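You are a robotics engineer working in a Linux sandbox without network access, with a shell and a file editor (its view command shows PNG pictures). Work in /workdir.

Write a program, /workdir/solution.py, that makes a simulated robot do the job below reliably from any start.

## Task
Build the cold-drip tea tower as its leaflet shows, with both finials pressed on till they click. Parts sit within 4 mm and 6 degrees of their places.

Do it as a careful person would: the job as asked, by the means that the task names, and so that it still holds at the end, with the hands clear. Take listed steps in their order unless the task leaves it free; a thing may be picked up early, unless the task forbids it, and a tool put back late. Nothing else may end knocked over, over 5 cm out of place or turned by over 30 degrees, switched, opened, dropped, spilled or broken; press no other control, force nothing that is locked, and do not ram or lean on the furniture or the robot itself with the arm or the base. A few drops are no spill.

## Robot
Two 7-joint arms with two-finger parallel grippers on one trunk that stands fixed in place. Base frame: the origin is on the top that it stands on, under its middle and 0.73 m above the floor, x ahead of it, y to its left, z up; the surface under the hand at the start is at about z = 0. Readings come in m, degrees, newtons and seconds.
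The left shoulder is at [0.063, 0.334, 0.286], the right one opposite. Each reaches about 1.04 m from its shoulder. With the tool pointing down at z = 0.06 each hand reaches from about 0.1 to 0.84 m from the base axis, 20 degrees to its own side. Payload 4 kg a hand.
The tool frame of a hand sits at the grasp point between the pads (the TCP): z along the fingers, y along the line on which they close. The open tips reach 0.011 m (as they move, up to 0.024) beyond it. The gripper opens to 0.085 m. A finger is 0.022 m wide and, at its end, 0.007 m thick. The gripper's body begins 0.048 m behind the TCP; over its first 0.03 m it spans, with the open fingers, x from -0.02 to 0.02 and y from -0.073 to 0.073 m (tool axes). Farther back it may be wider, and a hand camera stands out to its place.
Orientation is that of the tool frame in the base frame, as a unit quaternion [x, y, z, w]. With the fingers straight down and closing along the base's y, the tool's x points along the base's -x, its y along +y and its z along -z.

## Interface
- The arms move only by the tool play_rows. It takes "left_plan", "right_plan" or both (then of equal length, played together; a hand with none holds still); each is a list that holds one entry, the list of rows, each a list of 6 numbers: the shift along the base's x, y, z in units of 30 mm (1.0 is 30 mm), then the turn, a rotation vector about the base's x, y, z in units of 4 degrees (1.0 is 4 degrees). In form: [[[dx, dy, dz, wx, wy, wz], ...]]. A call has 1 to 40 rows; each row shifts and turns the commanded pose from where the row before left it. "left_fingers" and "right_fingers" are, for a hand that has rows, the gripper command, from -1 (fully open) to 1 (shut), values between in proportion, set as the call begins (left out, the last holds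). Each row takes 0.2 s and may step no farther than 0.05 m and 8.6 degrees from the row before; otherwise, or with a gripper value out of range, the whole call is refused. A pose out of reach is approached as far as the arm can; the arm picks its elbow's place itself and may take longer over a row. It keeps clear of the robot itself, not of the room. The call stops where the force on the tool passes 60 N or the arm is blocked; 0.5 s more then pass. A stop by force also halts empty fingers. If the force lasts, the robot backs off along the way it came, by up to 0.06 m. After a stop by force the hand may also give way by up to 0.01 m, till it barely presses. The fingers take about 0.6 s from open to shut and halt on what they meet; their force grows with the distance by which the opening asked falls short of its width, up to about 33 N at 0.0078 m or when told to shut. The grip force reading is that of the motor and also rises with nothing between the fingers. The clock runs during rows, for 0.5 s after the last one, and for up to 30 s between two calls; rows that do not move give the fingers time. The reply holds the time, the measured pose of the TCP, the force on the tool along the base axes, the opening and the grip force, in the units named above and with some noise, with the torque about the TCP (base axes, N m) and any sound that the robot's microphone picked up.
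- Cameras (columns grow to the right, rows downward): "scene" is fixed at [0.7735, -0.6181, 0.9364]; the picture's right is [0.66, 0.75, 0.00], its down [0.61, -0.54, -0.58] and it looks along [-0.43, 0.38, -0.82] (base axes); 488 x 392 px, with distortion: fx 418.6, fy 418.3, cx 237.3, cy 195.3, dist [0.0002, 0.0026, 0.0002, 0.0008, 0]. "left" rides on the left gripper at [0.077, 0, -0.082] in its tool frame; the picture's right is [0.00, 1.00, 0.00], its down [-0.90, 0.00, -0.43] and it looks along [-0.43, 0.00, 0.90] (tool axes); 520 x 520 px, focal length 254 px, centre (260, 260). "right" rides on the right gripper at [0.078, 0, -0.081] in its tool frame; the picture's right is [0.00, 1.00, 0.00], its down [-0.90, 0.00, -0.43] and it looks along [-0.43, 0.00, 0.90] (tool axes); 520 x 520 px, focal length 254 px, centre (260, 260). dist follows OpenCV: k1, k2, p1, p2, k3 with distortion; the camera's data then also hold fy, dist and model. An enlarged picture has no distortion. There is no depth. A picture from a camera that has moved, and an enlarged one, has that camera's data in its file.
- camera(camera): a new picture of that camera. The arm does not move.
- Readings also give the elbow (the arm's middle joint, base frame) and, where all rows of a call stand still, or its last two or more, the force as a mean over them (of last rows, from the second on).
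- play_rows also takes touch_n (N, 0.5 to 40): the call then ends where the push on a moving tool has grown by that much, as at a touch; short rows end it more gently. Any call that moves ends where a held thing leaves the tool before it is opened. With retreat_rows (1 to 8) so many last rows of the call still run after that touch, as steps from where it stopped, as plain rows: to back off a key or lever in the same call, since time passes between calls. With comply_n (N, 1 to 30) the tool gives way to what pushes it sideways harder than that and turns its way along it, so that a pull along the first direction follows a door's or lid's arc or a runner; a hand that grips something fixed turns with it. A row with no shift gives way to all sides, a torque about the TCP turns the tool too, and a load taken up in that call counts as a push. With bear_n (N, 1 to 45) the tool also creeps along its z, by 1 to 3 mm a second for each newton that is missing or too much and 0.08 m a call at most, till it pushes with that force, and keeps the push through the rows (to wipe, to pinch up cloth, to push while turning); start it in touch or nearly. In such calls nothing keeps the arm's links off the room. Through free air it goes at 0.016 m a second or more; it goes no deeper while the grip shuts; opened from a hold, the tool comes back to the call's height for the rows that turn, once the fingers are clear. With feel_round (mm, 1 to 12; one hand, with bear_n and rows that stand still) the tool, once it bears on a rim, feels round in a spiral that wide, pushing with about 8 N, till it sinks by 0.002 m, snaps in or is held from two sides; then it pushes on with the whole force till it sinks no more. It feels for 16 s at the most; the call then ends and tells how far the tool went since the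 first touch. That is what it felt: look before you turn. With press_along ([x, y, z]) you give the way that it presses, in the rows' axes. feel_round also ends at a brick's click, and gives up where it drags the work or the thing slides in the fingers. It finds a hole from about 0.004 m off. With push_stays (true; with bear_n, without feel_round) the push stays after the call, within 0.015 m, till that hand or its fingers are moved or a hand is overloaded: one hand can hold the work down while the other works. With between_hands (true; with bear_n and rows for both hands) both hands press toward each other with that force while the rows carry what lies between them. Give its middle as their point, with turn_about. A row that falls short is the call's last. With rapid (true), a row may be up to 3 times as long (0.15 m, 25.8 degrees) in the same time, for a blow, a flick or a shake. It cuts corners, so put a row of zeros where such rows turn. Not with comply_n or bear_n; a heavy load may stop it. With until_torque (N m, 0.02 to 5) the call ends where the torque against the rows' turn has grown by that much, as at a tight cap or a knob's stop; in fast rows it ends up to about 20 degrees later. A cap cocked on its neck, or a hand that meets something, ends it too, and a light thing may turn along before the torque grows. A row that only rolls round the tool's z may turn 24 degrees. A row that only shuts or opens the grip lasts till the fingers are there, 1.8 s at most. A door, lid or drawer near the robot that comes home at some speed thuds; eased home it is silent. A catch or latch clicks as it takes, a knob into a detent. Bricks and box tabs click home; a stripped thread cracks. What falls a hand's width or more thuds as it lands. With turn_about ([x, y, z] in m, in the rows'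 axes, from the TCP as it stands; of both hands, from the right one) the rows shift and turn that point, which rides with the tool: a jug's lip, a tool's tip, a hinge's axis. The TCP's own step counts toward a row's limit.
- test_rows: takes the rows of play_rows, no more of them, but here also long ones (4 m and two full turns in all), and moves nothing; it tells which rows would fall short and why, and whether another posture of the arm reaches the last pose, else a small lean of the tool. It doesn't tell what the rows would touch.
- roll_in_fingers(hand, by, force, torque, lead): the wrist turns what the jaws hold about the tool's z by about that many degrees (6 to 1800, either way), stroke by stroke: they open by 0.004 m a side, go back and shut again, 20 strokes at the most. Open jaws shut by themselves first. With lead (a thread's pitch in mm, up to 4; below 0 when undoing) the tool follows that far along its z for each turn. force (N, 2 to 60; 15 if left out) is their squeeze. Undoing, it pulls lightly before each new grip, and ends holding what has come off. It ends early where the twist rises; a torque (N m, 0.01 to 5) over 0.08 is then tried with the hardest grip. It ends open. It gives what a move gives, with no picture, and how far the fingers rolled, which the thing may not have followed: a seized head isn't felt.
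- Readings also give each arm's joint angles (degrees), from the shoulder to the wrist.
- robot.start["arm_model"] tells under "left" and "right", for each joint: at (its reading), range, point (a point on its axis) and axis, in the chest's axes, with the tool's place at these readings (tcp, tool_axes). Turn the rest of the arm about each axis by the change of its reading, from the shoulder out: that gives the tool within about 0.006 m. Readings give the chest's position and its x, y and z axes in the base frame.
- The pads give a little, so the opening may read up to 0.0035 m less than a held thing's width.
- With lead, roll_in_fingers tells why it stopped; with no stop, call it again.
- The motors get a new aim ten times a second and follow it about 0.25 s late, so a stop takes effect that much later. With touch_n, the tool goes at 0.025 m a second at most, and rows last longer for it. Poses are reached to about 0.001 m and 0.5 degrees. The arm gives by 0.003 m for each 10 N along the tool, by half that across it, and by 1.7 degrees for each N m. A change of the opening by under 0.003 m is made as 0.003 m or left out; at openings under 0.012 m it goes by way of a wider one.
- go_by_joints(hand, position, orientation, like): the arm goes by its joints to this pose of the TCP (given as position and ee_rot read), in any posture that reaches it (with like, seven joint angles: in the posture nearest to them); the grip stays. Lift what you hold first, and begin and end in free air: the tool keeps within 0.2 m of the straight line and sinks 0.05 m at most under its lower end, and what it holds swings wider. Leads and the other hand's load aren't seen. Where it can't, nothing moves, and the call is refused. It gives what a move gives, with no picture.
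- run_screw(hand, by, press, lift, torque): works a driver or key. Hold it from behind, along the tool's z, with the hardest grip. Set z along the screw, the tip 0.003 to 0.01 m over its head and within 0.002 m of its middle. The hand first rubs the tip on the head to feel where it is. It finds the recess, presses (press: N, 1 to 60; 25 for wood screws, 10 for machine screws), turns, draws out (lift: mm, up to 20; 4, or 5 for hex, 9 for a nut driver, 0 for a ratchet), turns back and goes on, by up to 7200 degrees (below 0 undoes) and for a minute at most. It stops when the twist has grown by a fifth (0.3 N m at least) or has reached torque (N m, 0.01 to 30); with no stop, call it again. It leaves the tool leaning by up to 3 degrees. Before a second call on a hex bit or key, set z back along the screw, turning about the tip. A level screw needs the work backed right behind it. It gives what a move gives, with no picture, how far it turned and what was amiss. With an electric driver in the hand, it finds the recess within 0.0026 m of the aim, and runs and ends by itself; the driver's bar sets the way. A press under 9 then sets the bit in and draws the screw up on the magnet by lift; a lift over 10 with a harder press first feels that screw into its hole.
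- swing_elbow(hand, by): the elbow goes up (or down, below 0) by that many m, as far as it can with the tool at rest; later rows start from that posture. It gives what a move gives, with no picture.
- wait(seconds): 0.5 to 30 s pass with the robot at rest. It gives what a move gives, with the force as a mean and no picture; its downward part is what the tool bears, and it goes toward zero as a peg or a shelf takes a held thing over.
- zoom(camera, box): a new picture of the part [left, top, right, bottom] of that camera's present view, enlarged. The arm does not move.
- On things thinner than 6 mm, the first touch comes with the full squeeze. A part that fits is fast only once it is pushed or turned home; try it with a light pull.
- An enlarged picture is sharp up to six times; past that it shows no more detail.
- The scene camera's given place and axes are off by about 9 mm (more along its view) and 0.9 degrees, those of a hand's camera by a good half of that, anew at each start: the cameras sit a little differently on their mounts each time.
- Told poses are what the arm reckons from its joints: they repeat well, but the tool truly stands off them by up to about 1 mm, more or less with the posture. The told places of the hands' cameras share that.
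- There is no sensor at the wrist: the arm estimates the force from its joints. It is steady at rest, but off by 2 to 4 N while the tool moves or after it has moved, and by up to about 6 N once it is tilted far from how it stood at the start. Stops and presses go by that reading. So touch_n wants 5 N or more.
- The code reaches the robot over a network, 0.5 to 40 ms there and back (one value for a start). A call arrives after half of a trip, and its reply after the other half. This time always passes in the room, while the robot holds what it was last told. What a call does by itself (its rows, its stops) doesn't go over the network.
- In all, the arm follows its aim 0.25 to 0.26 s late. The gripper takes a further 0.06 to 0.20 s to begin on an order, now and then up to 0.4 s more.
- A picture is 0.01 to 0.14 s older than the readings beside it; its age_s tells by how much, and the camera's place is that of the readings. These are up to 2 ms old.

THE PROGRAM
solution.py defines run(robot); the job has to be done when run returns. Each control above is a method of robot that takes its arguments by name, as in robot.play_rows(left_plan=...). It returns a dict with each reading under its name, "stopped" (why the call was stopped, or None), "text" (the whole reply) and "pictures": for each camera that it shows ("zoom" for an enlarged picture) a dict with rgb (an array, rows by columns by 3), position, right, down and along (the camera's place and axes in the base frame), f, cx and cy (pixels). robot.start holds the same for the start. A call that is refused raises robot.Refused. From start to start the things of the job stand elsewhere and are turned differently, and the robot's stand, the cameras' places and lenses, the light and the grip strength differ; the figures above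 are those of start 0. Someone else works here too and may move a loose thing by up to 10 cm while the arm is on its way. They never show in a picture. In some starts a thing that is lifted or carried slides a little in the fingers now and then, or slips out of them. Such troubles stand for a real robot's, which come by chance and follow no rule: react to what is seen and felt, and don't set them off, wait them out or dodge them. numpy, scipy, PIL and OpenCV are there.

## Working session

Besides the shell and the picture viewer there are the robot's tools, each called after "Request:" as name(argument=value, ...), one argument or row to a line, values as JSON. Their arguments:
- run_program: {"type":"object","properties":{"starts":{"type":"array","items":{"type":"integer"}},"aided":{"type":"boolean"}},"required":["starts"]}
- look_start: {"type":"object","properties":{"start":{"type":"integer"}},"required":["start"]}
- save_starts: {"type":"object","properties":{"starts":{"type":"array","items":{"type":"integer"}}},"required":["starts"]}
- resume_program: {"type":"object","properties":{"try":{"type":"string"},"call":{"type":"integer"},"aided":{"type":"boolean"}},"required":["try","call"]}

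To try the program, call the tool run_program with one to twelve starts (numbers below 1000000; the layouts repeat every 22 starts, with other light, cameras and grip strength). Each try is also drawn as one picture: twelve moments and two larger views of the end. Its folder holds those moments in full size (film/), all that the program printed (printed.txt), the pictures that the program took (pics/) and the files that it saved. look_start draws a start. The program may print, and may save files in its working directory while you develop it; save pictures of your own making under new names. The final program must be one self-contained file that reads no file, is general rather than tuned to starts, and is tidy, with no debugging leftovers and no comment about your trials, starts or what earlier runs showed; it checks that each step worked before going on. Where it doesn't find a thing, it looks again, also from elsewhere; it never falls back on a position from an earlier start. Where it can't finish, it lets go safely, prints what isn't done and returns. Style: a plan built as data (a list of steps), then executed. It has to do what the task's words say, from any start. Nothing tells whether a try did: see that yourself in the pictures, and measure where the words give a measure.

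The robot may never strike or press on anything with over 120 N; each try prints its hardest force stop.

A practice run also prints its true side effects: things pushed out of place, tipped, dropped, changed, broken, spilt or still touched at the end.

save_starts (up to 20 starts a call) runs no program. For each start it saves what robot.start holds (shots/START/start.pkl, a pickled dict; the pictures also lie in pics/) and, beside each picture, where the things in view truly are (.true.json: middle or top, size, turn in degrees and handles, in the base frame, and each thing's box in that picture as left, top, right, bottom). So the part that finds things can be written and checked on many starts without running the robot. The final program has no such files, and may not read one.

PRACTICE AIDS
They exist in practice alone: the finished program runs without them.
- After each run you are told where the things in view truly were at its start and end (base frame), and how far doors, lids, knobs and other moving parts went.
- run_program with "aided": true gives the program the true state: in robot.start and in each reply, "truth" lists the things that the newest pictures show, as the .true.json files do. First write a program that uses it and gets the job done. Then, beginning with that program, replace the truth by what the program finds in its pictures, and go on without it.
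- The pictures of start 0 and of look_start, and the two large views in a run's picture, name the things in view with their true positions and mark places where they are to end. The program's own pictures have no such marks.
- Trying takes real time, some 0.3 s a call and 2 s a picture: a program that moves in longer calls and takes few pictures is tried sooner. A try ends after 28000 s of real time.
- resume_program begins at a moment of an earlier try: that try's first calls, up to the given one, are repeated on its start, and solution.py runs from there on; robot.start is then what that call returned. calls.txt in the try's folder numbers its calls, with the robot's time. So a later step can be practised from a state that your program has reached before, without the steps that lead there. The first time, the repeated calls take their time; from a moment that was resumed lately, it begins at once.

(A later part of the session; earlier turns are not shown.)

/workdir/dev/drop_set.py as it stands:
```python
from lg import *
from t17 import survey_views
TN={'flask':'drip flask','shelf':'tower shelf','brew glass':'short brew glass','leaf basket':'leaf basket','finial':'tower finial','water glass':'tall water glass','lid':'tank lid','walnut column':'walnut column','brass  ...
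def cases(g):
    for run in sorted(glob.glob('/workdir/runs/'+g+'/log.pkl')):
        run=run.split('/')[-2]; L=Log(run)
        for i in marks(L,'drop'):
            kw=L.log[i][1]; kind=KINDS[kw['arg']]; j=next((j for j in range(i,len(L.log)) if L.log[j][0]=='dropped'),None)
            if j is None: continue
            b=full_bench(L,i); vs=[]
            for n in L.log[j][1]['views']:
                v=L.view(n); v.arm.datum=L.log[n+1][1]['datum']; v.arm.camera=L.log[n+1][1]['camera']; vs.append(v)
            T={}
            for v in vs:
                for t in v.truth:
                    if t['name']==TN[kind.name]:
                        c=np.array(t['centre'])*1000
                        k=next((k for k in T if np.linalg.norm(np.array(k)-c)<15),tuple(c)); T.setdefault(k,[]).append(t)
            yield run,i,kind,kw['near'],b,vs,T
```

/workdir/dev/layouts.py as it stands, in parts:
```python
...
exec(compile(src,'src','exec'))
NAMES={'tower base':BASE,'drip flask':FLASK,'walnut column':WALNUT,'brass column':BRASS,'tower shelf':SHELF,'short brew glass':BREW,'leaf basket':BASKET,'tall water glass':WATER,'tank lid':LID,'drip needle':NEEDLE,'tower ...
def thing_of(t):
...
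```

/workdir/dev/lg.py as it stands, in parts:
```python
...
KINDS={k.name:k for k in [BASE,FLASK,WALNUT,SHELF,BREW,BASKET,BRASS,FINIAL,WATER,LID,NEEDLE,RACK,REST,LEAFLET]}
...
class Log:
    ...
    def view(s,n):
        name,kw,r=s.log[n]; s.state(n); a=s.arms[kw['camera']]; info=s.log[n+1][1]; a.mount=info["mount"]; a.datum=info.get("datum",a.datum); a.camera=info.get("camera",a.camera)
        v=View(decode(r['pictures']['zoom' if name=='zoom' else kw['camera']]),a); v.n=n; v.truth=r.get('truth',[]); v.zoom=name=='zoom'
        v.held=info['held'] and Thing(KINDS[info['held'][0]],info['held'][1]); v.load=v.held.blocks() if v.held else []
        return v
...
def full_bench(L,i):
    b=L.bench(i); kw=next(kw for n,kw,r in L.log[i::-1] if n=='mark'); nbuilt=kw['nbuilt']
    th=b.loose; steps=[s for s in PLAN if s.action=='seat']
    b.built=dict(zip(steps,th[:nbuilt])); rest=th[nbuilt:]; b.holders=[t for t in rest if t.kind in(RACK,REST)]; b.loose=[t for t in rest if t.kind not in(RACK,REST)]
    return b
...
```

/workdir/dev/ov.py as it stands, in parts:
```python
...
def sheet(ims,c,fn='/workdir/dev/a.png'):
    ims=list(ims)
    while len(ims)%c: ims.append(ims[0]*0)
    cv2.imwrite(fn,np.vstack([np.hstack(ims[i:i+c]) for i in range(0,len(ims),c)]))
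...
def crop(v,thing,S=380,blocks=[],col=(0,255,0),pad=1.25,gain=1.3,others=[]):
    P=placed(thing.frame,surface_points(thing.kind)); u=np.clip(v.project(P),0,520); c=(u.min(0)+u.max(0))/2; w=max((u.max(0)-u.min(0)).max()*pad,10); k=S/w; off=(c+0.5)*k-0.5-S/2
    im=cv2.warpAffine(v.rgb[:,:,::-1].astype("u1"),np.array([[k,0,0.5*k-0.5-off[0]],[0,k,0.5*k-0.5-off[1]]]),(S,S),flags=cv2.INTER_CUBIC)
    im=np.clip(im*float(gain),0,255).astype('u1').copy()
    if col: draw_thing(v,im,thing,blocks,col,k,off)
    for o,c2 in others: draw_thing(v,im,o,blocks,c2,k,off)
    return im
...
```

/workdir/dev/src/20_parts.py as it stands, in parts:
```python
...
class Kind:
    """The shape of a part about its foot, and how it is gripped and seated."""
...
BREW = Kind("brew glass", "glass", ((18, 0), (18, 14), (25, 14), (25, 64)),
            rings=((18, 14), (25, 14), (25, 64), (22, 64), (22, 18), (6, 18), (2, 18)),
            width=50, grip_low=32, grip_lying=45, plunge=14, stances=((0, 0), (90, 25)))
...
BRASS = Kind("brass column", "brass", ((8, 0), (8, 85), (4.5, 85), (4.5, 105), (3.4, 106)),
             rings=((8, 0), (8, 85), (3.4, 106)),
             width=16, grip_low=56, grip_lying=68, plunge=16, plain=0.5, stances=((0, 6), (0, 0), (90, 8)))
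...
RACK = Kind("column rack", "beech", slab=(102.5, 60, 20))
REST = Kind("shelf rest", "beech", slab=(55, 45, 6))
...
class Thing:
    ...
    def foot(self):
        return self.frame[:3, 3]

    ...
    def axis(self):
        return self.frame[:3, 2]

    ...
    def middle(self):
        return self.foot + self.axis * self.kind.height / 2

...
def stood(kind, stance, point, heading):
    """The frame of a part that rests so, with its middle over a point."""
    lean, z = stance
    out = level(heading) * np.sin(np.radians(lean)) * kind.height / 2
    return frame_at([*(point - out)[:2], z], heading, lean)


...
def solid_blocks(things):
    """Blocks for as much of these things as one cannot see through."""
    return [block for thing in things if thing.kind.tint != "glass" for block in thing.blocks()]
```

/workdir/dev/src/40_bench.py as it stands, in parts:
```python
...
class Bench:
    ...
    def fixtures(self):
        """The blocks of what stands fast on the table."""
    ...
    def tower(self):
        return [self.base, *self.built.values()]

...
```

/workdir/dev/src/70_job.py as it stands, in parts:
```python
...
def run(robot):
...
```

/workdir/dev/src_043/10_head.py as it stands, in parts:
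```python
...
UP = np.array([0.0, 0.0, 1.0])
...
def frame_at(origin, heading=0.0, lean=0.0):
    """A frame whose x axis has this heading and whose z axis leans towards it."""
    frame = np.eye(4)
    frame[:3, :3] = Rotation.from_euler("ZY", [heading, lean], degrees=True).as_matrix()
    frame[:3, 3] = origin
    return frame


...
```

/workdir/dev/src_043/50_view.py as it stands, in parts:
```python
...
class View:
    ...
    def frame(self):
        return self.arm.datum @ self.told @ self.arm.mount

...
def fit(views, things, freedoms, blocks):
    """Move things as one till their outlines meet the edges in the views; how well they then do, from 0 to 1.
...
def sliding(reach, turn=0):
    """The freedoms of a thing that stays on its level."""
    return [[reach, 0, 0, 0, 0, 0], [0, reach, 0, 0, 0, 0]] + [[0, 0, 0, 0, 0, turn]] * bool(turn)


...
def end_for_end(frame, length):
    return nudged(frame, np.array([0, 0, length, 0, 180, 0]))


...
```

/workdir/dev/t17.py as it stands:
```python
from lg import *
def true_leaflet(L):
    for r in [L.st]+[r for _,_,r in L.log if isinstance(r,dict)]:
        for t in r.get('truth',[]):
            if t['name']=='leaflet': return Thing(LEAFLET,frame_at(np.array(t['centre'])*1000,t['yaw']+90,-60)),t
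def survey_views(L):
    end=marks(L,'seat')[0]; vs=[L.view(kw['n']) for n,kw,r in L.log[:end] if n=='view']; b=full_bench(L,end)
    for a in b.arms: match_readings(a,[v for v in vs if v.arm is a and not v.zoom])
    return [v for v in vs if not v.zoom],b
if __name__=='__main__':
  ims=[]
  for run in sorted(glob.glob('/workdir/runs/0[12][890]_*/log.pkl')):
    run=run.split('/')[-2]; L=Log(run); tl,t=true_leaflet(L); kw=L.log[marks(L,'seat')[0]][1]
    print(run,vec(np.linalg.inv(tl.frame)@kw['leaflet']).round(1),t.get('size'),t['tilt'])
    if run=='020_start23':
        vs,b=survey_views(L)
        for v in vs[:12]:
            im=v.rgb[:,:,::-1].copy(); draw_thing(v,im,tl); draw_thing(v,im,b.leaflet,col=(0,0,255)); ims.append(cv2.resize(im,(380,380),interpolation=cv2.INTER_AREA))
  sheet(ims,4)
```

```bash
cd /workdir/dev; cat > t75.py <<'EOF'
# t75.py RUN kindname: truth of that kind over time (changes only)
from lg import *
from drop_set import TN
L=Log(sys.argv[1]); seen=set()
for i,(n,kw,r) in enumerate(L.log):
    if n=='setback': print(i,'!!',kw['text'],kw['where'][-3:])
    if n=='mark' and kw['name']=='search': print(i,'search',[kw['n'] for n,kw,r in L.log[i:i+16] if n=='view'][:4])
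    if isinstance(r,dict):
        for t in r.get('truth',[]):
            if t['name']==TN[sys.argv[2]]:
                k=(tuple(np.round(np.array(t['centre'])*250)),t['tilt']//3)
                if k not in seen: seen.add(k); print(i,'   ',t['centre'],'tilt',t['tilt'],'yaw',t['yaw'])
EOF
python t75.py 045_start310 'brew glass' | tail -22; echo; python t75.py 045_start312 flask | head -16; echo; python t75.py 045_start317 shelf | tail -22; echo;  python t75.py 045_start325 'brew glass' | tail -20 | head -8
```

```text
194 search [196, 199, 202, 205]
338 !! the walnut column is not where it was ['go', 'arrive', 'check_hold']
340 search [342, 345, 348, 351]
529     [0.175, -0.105, 0.092] tilt 0 yaw -96.0
531     [0.174, -0.105, 0.179] tilt 0 yaw -96.0
532     [0.124, -0.118, 0.03] tilt 67 yaw -74.0
533     [0.128, -0.116, 0.031] tilt 59 yaw -76.0
535 !! the brew glass is not where it was ['go', 'arrive', 'check_hold']
537 search [539, 542, 545, 548]
574 !! the brew glass cannot be reached ['seat', 'fetch', 'shift']
576 search [578, 581, 584, 587]
607 !! the brew glass is not where it was ['shift', 'examine', 'sight']
609 search [611, 615, 618, 621]
639 !! the brew glass is not where it was ['shift', 'examine', 'sight']
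642 search [644, 647, 650, 653]
671 !! the brew glass is not where it was ['shift', 'examine', 'sight']
673 search [675, 678, 681, 684]
763 !! the brew glass is not where it was ['_pick', 'pick', 'take_hold']
766 search [768, 771, 774, 777]
795 !! the brew glass cannot be reached ['seat', 'fetch', 'shift']
798 search [800, 803, 806, 809]
827 !! the brew glass cannot be reached ['seat', 'fetch', 'shift']

1     [0.149, 0.077, 0.04] tilt 0 yaw 0.0
108 search [115, 118]
137     [0.13, 0.148, 0.031] tilt 90 yaw 0.0
138     [-0.011, 0.147, 0.029] tilt 90 yaw -6.0
139 !! the flask is not where it was ['slide', 'arrive', 'check_hold']
142 search [144, 147, 150, 153]
181 !! the flask cannot be reached ['seat', 'fetch', 'shift']
183 search [185, 188, 191, 194]
220 !! the flask cannot be reached ['seat', 'fetch', 'shift']
222 search [224, 227, 230, 233]
256 !! the flask is not where it was ['shift', 'examine', 'sight']
258 search [262, 265, 268, 271]
285 !! the flask is not where it was ['pick', 'take_hold', 'sight']
287 search [289, 292, 295, 298]
324 !! the flask cannot be reached ['seat', 'fetch', 'shift']
326 search [328, 331, 334, 339]

1204 search [1206, 1209, 1212, 1215]
1481 !! the brass column has turned in the fingers ['<genexpr>', 'offer', 'line_up']
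1493 search [1497, 1502, 1505]
1548 !! the brass column has turned in the fingers ['<genexpr>', 'offer', 'line_up']
1560 search [1564, 1569, 1572]
1615 !! the brass column has turned in the fingers ['<genexpr>', 'offer', 'line_up']
1629 search [1633, 1640]
1717 !! the shelf cannot be reached ['seat', 'fetch', 'shift']
1719 search [1721, 1724, 1727, 1730]
1754 !! the shelf is not where it was ['pick', 'take_hold', 'sight']
1757 search [1759, 1762, 1765, 1768]
1787 !! the shelf cannot be reached ['seat', 'fetch', 'shift']
1789 search [1791, 1794, 1797, 1800]
1906 !! the shelf cannot be reached ['seat', 'fetch', 'shift']
1908 search [1910, 1913, 1916, 1919]
1929 !! the shelf is not where it was ['pick', 'take_hold', 'sight']
1931 search [1933, 1936, 1939, 1942]
1961 !! the shelf cannot be reached ['seat', 'fetch', 'shift']
1963 search [1965, 1968, 1971, 1974]
2079 !! the shelf cannot be reached ['seat', 'fetch', 'shift']
2081 search [2083, 2086, 2089, 2092]
2102 !! the shelf is not where it was ['pick', 'take_hold', 'sight']

367 search [369, 372, 375, 378]
472     [0.173, 0.097, 0.066] tilt 1 yaw 110.0
474     [0.201, 0.107, 0.192] tilt 1 yaw 89.0
475     [0.163, 0.106, 0.031] tilt 61 yaw 85.0
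476     [0.164, 0.106, 0.031] tilt 59 yaw 84.0
478 !! the brew glass is not where it was ['go', 'arrive', 'check_hold']
480 search [482, 485, 488, 492]
520 !! the brew glass cannot be reached ['seat', 'fetch', 'shift']
```

```bash
cd /workdir/dev; cat > t76.py <<'EOF'
# t76.py RUN:n[:x,y,z] ... crops of pictures round a point
from lg import *
ims=[]; Ls={}
for a in sys.argv[1:]:
    run,n,*p=a.split(':'); L=Ls.setdefault(run,None) or Log(run); Ls[run]=L; v=L.view(int(n))
    if p:
        c=np.array(eval(p[0]),float); th=Thing(BREW,frame_at(c-UP*32)); im=crop(v,th,S=380,col=None,gain=1.15,pad=float(p[1]) if len(p)>1 else 1.8)
    else: im=cv2.resize(np.clip(v.rgb[:,:,::-1]*1.15,0,255).astype('u1'),(380,380),interpolation=cv2.INTER_AREA)
    cv2.putText(im,run[-3:]+' '+n,(5,20),0,0.6,(255,255,255),2); ims.append(im)
sheet(ims,4)
EOF
python t76.py 045_start310:{539,542,545,548}:128,-116,31 045_start312:{144,147,150,153}:-11,147,29:4 045_start317:{1721,1724,1727,1730}:428,-309,15:4
```

```text
(no output)
```

View /workdir/dev/a.png

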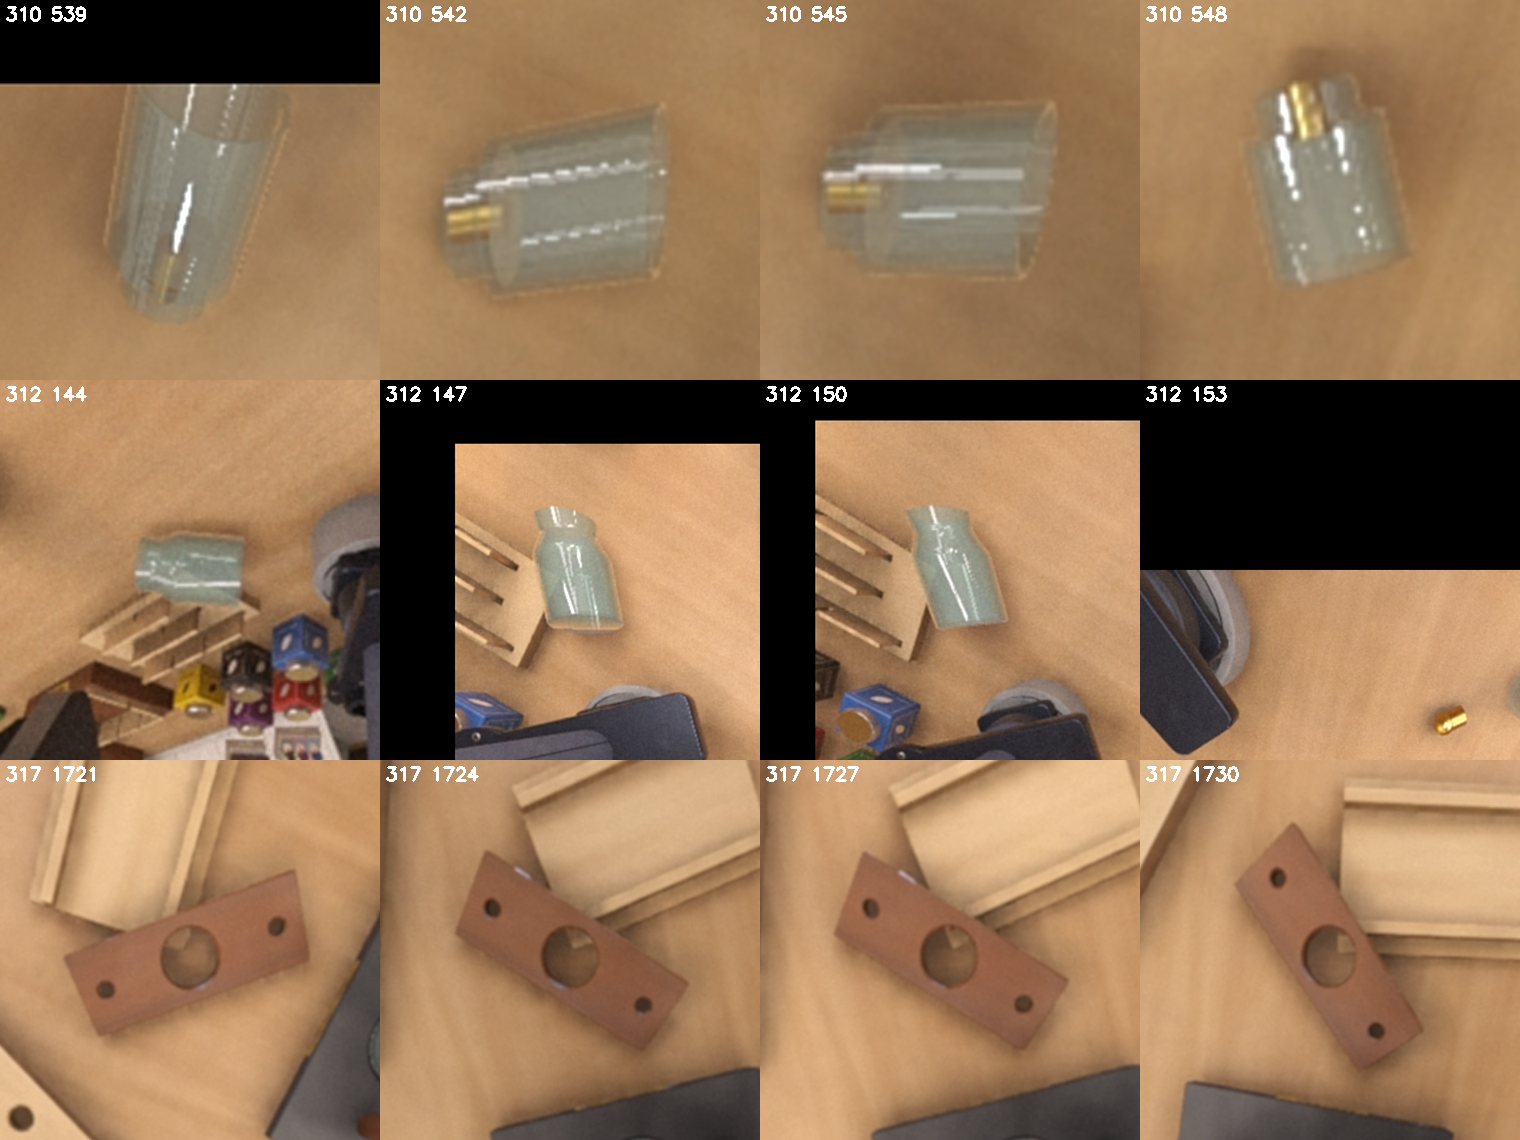

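```bash
cd /workdir/dev; python t75.py 045_start314 'water glass' | tail -24; echo; python t75.py 045_start317 'brass column' | sed -n '/^1[0-6]/p' | grep -v search | tail -42 | cut -c1-90; echo; python t75.py 045_start321 shelf | grep -A14 "^9[0-9][0-9] !!" | head -40; python t75.py 045_start317 shelf | grep tilt | tail -8; grep -h -A12 '"shelf rest"' ../shots/4/pics/000_*.true.json | tr -d ' \n' | cut -c1-300
```

```text
1641     [0.312, 0.009, 0.037] tilt 71 yaw -56.0
1642     [0.316, 0.008, 0.037] tilt 71 yaw -51.0
1644 !! the water glass is not where it was ['go', 'arrive', 'check_hold']
1646 search [1648, 1651, 1654, 1657]
1677 !! the water glass cannot be reached ['seat', 'fetch', 'shift']
1679 search [1681, 1684, 1687, 1690]
1712 !! the water glass is not where it was ['shift', 'examine', 'sight']
1714 search [1717, 1720, 1723, 1726]
1746 !! the water glass is not where it was ['shift', 'examine', 'sight']
1748 search [1750, 1753, 1756, 1759]
1788     [0.318, 0.007, 0.037] tilt 72 yaw -53.0
1789     [0.319, 0.008, 0.085] tilt 72 yaw -53.0
1791     [0.278, -0.08, 0.085] tilt 72 yaw -118.0
1793     [0.278, -0.08, 0.037] tilt 72 yaw -117.0
1796     [0.294, -0.07, 0.029] tilt 90 yaw -87.0
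1797     [0.293, -0.07, 0.029] tilt 90 yaw -89.0
1807 !! the water glass is not where it was ['pick', 'take_hold', 'sight']
1810 search [1812, 1817, 1820]
1842     [0.294, -0.071, 0.079] tilt 90 yaw -87.0
1844     [0.354, 0.08, 0.318] tilt 0 yaw -164.0
1849     [0.347, 0.15, 0.305] tilt 0 yaw -163.0
1854     [0.351, 0.115, 0.291] tilt 0 yaw -169.0
1875     [0.351, 0.114, 0.277] tilt 0 yaw -168.0
1877     [0.351, 0.114, 0.252] tilt 0 yaw -168.0

1138     [0.464, -0.238, 0.008] tilt 90 yaw 133.0
1139     [0.421, -0.188, 0.008] tilt 90 yaw 131.0
1141 !! the brass column is not where it was ['go', 'arrive', 'check_hold']
1202 !! the brass column is not where it was ['pick', 'take_hold', 'sight']
1308     [0.422, -0.188, 0.058] tilt 90 yaw 130.0
1310     [0.371, -0.185, 0.31] tilt 180 yaw -68.0
1316     [0.321, -0.134, 0.235] tilt 180 yaw -68.0
1321     [0.347, -0.16, 0.22] tilt 180 yaw -68.0
1342     [0.347, -0.16, 0.207] tilt 180 yaw -68.0
1344     [0.347, -0.161, 0.196] tilt 180 yaw -68.0
1362     [0.347, -0.16, 0.196] tilt 179 yaw -69.0
1379     [0.347, -0.16, 0.227] tilt 179 yaw -69.0
1381     [0.323, -0.134, 0.31] tilt 179 yaw -68.0
1386     [0.372, -0.186, 0.236] tilt 179 yaw -68.0
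1391     [0.347, -0.16, 0.221] tilt 179 yaw -68.0
1392     [0.347, -0.16, 0.222] tilt 179 yaw -68.0
1412     [0.348, -0.16, 0.206] tilt 179 yaw -69.0
1451     [0.323, -0.134, 0.309] tilt 178 yaw -69.0
1481 !! the brass column has turned in the fingers ['<genexpr>', 'offer', 'line_up']
1484     [0.421, -0.188, 0.25] tilt 88 yaw 132.0
1486     [0.422, -0.189, 0.059] tilt 88 yaw 132.0
1488     [0.422, -0.189, 0.008] tilt 90 yaw 131.0
1514     [0.42, -0.186, 0.008] tilt 90 yaw 133.0
1515     [0.421, -0.186, 0.058] tilt 90 yaw 133.0
1517     [0.372, -0.184, 0.31] tilt 179 yaw -74.0
1523     [0.323, -0.135, 0.235] tilt 179 yaw -74.0
1548 !! the brass column has turned in the fingers ['<genexpr>', 'offer', 'line_up']
1551     [0.42, -0.186, 0.249] tilt 90 yaw 132.0
1582     [0.418, -0.185, 0.058] tilt 90 yaw 134.0
1584     [0.371, -0.184, 0.308] tilt 179 yaw -78.0
1590     [0.322, -0.134, 0.235] tilt 179 yaw -78.0
1615 !! the brass column has turned in the fingers ['<genexpr>', 'offer', 'line_up']
1618     [0.458, -0.17, 0.094] tilt 124 yaw 168.0
1620     [0.442, -0.181, 0.079] tilt 109 yaw 152.0
1621     [0.443, -0.182, 0.079] tilt 109 yaw 152.0
1622     [0.419, -0.185, 0.059] tilt 90 yaw 134.0
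1660     [0.372, -0.185, 0.309] tilt 0 yaw 157.0
1665     [0.322, -0.134, 0.234] tilt 0 yaw 157.0
1666     [0.322, -0.134, 0.235] tilt 0 yaw 157.0
1670     [0.347, -0.161, 0.22] tilt 0 yaw 157.0
1691     [0.347, -0.161, 0.205] tilt 0 yaw 157.0
1693     [0.348, -0.16, 0.18] tilt 1 yaw 157.0

954 !! the shelf is not where it was ['go', 'arrive', 'check_hold']
956 search [958, 961, 964, 967]
987     [0.52, -0.002, 0.016] tilt 8 yaw -164.0
988     [0.52, -0.002, 0.076] tilt 8 yaw -164.0
990     [0.39, -0.01, 0.288] tilt 8 yaw -173.0
995     [0.373, 0.15, 0.278] tilt 8 yaw -173.0
1000     [0.382, 0.069, 0.263] tilt 8 yaw -173.0
1005     [0.381, 0.069, 0.263] tilt 8 yaw -173.0
1014 !! the shelf has turned in the fingers ['<genexpr>', 'offer', 'line_up']
1024 search [1028, 1032, 1037]
1049     [0.374, 0.15, 0.277] tilt 8 yaw -173.0
1054     [0.382, 0.07, 0.262] tilt 8 yaw -173.0
1068 !! the shelf has turned in the fingers ['<genexpr>', 'offer', 'line_up']
1077 search [1081, 1085, 1090]
1097     [0.389, -0.011, 0.287] tilt 8 yaw -174.0
649     [0.4, -0.446, 0.081] tilt 0 yaw 143.0
651     [0.359, -0.259, 0.199] tilt 0 yaw -136.0
656     [0.248, -0.143, 0.188] tilt 0 yaw -136.0
661     [0.305, -0.201, 0.171] tilt 0 yaw -136.0
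677     [0.304, -0.2, 0.158] tilt 0 yaw -136.0
679     [0.304, -0.2, 0.122] tilt 0 yaw -136.0
930     [0.428, -0.307, 0.015] tilt 20 yaw -178.0
931     [0.428, -0.306, 0.015] tilt 21 yaw -179.0
{"time_s":0.0,"things":[{"name":"towerbase","centre":[0.301,-0.134,0.02],"size":[0.2,0.12,0.04],"yaw":-116.0,"tilt":0,"foot_top_z":[0.0,0.04],"box":[1,0,159,75]},{"name":"dripflask","centre":[0.149,0.077,0.04],"size":[0.058,0.058,0.08],"yaw":0.0,"tilt":0,"foot_top_z":[0.0,0.08]},{"name":"walnutcolum
```

```bash
cd /workdir/dev; python - <<'EOF'
from lg import *
L=Log('045_start317')
for n in (1721,1730):
    print([ (t['centre'],t['size'],t['yaw'],t['tilt']) for t in L.view(n).truth if t['name'] in('shelf rest','tower shelf')])
b=full_bench(L,1719); print([(t.kind.name,t.foot.round(),round(t.heading)) for t in b.holders])
ims=[]
for n in (1721,1730):
    v=L.view(n); rests=[t for t in b.holders if t.kind is REST]
    rails=[Thing(Kind('r','beech',slab=(5,45,16)),t.frame@frame_at([x,0,0])) for t in rests for x in(-45,45)]
    ims.append(crop(v,Thing(RACK,rests[0].frame@frame_at([0,20,0])),S=380,col=None,gain=1.1,pad=1.3,others=[(t,(0,255,0)) for t in rests]+[(t,(0,0,255)) for t in rails]))
pics=[kw['n'] for n,kw,r in L.log[1202:1310] if n=='view']; print(pics)
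for i,(n,kw,r) in list(enumerate(L.log))[1142:1310]:
    if n=='fit' and L.log[i+1][0]!='fit': th=Thing(KINDS[kw['kinds'][0]],kw['after'][0]); print(i,kw['views'],th.kind.name,'%.2f'%kw['q'],th.middle.round(),th.axis.round(2))
col=Thing(BRASS,stood(BRASS,(90,8),np.array([421,-188,0.]),131+180))
for n in pics[:4]+pics[-4:]+[1206]*2:
    ims.append(crop(L.view(n),col,S=380,col=None,gain=1.1,pad=1.7)); cv2.putText(ims[-1],str(n),(5,20),0,0.6,(255,255,255),2)
sheet(ims[:8]+ims[-4:-2],4)
EOF
```

```text
[([0.428, -0.309, 0.015], [0.156, 0.056, 0.01], 179.0, 22), ([0.304, -0.2, 0.122], [0.156, 0.056, 0.01], -136.0, 0)]
[([0.428, -0.309, 0.015], [0.156, 0.056, 0.01], 179.0, 22), ([0.304, -0.2, 0.122], [0.156, 0.056, 0.01], -136.0, 0), ([0.427, -0.41, 0.008], [0.11, 0.15, 0.016], 143.0, 0)]
[('column rack', array([ 609., -244.,    0.]), -246), ('shelf rest', array([ 455., -373.,    0.]), -217), ('shelf rest', array([ 400., -445.,    0.]), -217)]
[1206, 1209, 1212, 1215, 1261, 1271, 1280, 1290, 1295, 1298, 1303]
1193 [1145, 1148, 1154, 1151] brass column 0.48 [ 417. -182.   11.] [-0.75 -0.65 -0.06]
1201 [1197] brass column 0.47 [ 419. -185.    8.] [0.8 0.6 0. ]
1256 [1206, 1215, 1209, 1212] brass column 0.46 [ 425. -191.   11.] [-0.74 -0.67  0.02]
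1265 [1261] brass column 0.54 [ 419. -186.    8.] [0.75 0.66 0.  ]
1275 [1271] brass column 0.72 [ 422. -187.    8.] [-0.76 -0.65  0.  ]
1284 [1280] brass column 0.57 [ 419. -187.    8.] [0.75 0.66 0.  ]
1294 [1290] brass column 0.60 [ 421. -188.    8.] [0.76 0.65 0.  ]
1300 [1298] brass column 0.62 [ 421. -188.    8.] [0.76 0.65 0.  ]
1305 [1298, 1303] brass column 0.62 [ 421. -188.    8.] [0.76 0.65 0.  ]
```

View /workdir/dev/a.png

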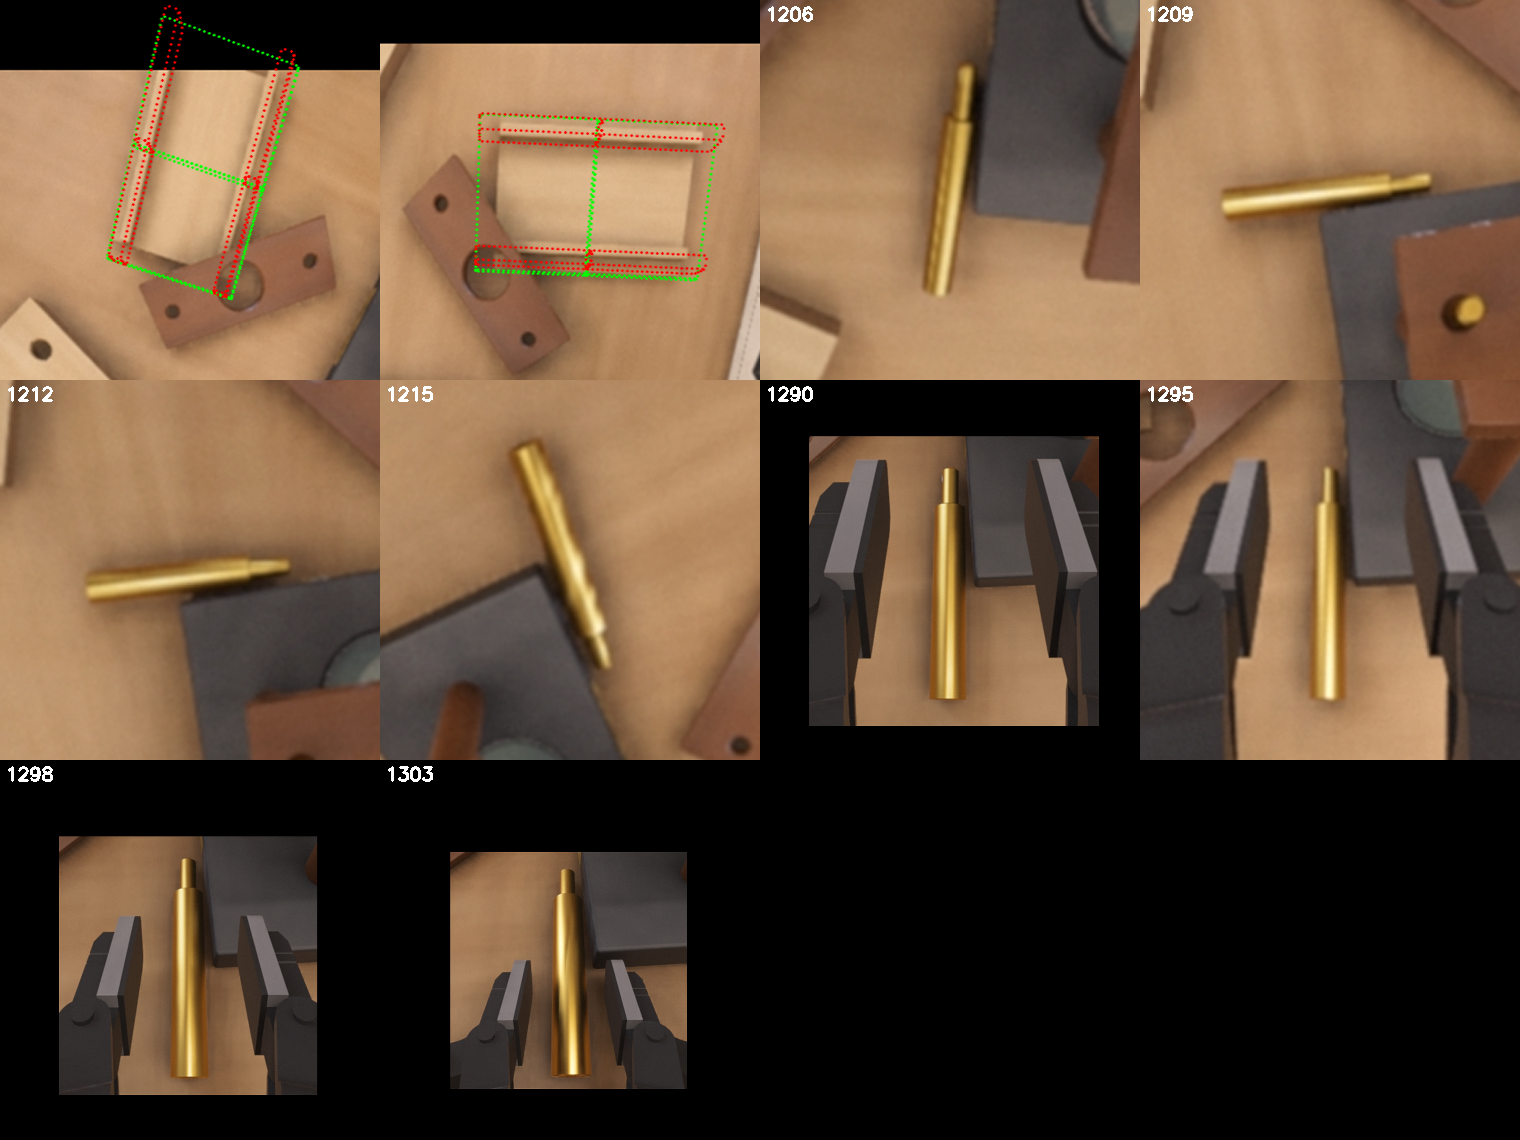

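```bash
cd /workdir/dev; python - <<'EOF'
from lg import *
L=Log('045_start317')
for a,b in ((1262,1266),(1281,1285),(1291,1295)):
  for i,(n,kw,r) in list(enumerate(L.log))[a:b]:
    if n=='fit': t0=Thing(BRASS,kw['before'][0]); th=Thing(BRASS,kw['after'][0]); print(i,kw['views'],'%.2f'%kw['q'],t0.middle.round(),t0.axis.round(2),'->',th.middle.round(1),th.axis.round(2))
col=Thing(BRASS,stood(BRASS,(90,8),np.array([421.5,-187.5,0.]),131+90))
print(col.axis); ims=[]
b=full_bench(L,1257); scr=b.fixtures()+solid_blocks(b.tower())
for n in (1261,1271,1280,1290):
    v=L.view(n)
    for fl in (0,1):
        t=Thing(BRASS,end_for_end(col.frame,106) if fl else col.frame); q=fit([v],[t],sliding(2,1),scr); print(n,fl,'%.2f'%q,t.middle.round(1))
        ims.append(crop(v,t,S=380,gain=1.0,pad=1.2,blocks=scr))
sheet(ims,4)
EOF
```

```text
1263 [1261] 0.52 [ 426. -192.    8.] [-0.74 -0.67  0.  ] -> [ 422.8 -192.     8. ] [-0.77 -0.63  0.  ]
1264 [1261] 0.53 [ 426. -192.    8.] [0.74 0.67 0.  ] -> [ 419.3 -186.     8. ] [0.75 0.66 0.  ]
1265 [1261] 0.54 [ 419. -186.    8.] [0.75 0.66 0.  ] -> [ 419.1 -186.2    8. ] [0.75 0.66 0.  ]
1282 [1280] 0.48 [ 422. -187.    8.] [-0.76 -0.65  0.  ] -> [ 424.9 -191.1    8. ] [-0.74 -0.67  0.  ]
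1283 [1280] 0.57 [ 422. -187.    8.] [0.76 0.65 0.  ] -> [ 419.  -186.9    8. ] [0.75 0.66 0.  ]
1284 [1280] 0.57 [ 419. -187.    8.] [0.75 0.66 0.  ] -> [ 419.1 -186.8    8. ] [0.75 0.66 0.  ]
1292 [1290] 0.58 [ 419. -187.    8.] [0.75 0.66 0.  ] -> [ 419.4 -185.4    8. ] [0.75 0.66 0.  ]
1293 [1290] 0.57 [ 419. -187.    8.] [-0.75 -0.66  0.  ] -> [ 419.2 -185.5    8. ] [-0.75 -0.66  0.  ]
1294 [1290] 0.60 [ 419. -185.    8.] [0.75 0.66 0.  ] -> [ 421.2 -187.9    8. ] [0.76 0.65 0.  ]
[-0.75 -0.66  0.  ]
1261 0 0.73 [ 421.7 -187.5    8. ]
1261 1 0.57 [ 420.4 -188.5    8. ]
1271 0 0.73 [ 421.4 -187.8    8. ]
1271 1 0.63 [ 421.  -188.1    8. ]
1280 0 0.77 [ 422.  -187.6    8. ]
1280 1 0.60 [ 421.4 -188.1    8. ]
1290 0 0.74 [ 421.6 -187.7    8. ]
1290 1 0.60 [ 421.2 -187.9    8. ]
```

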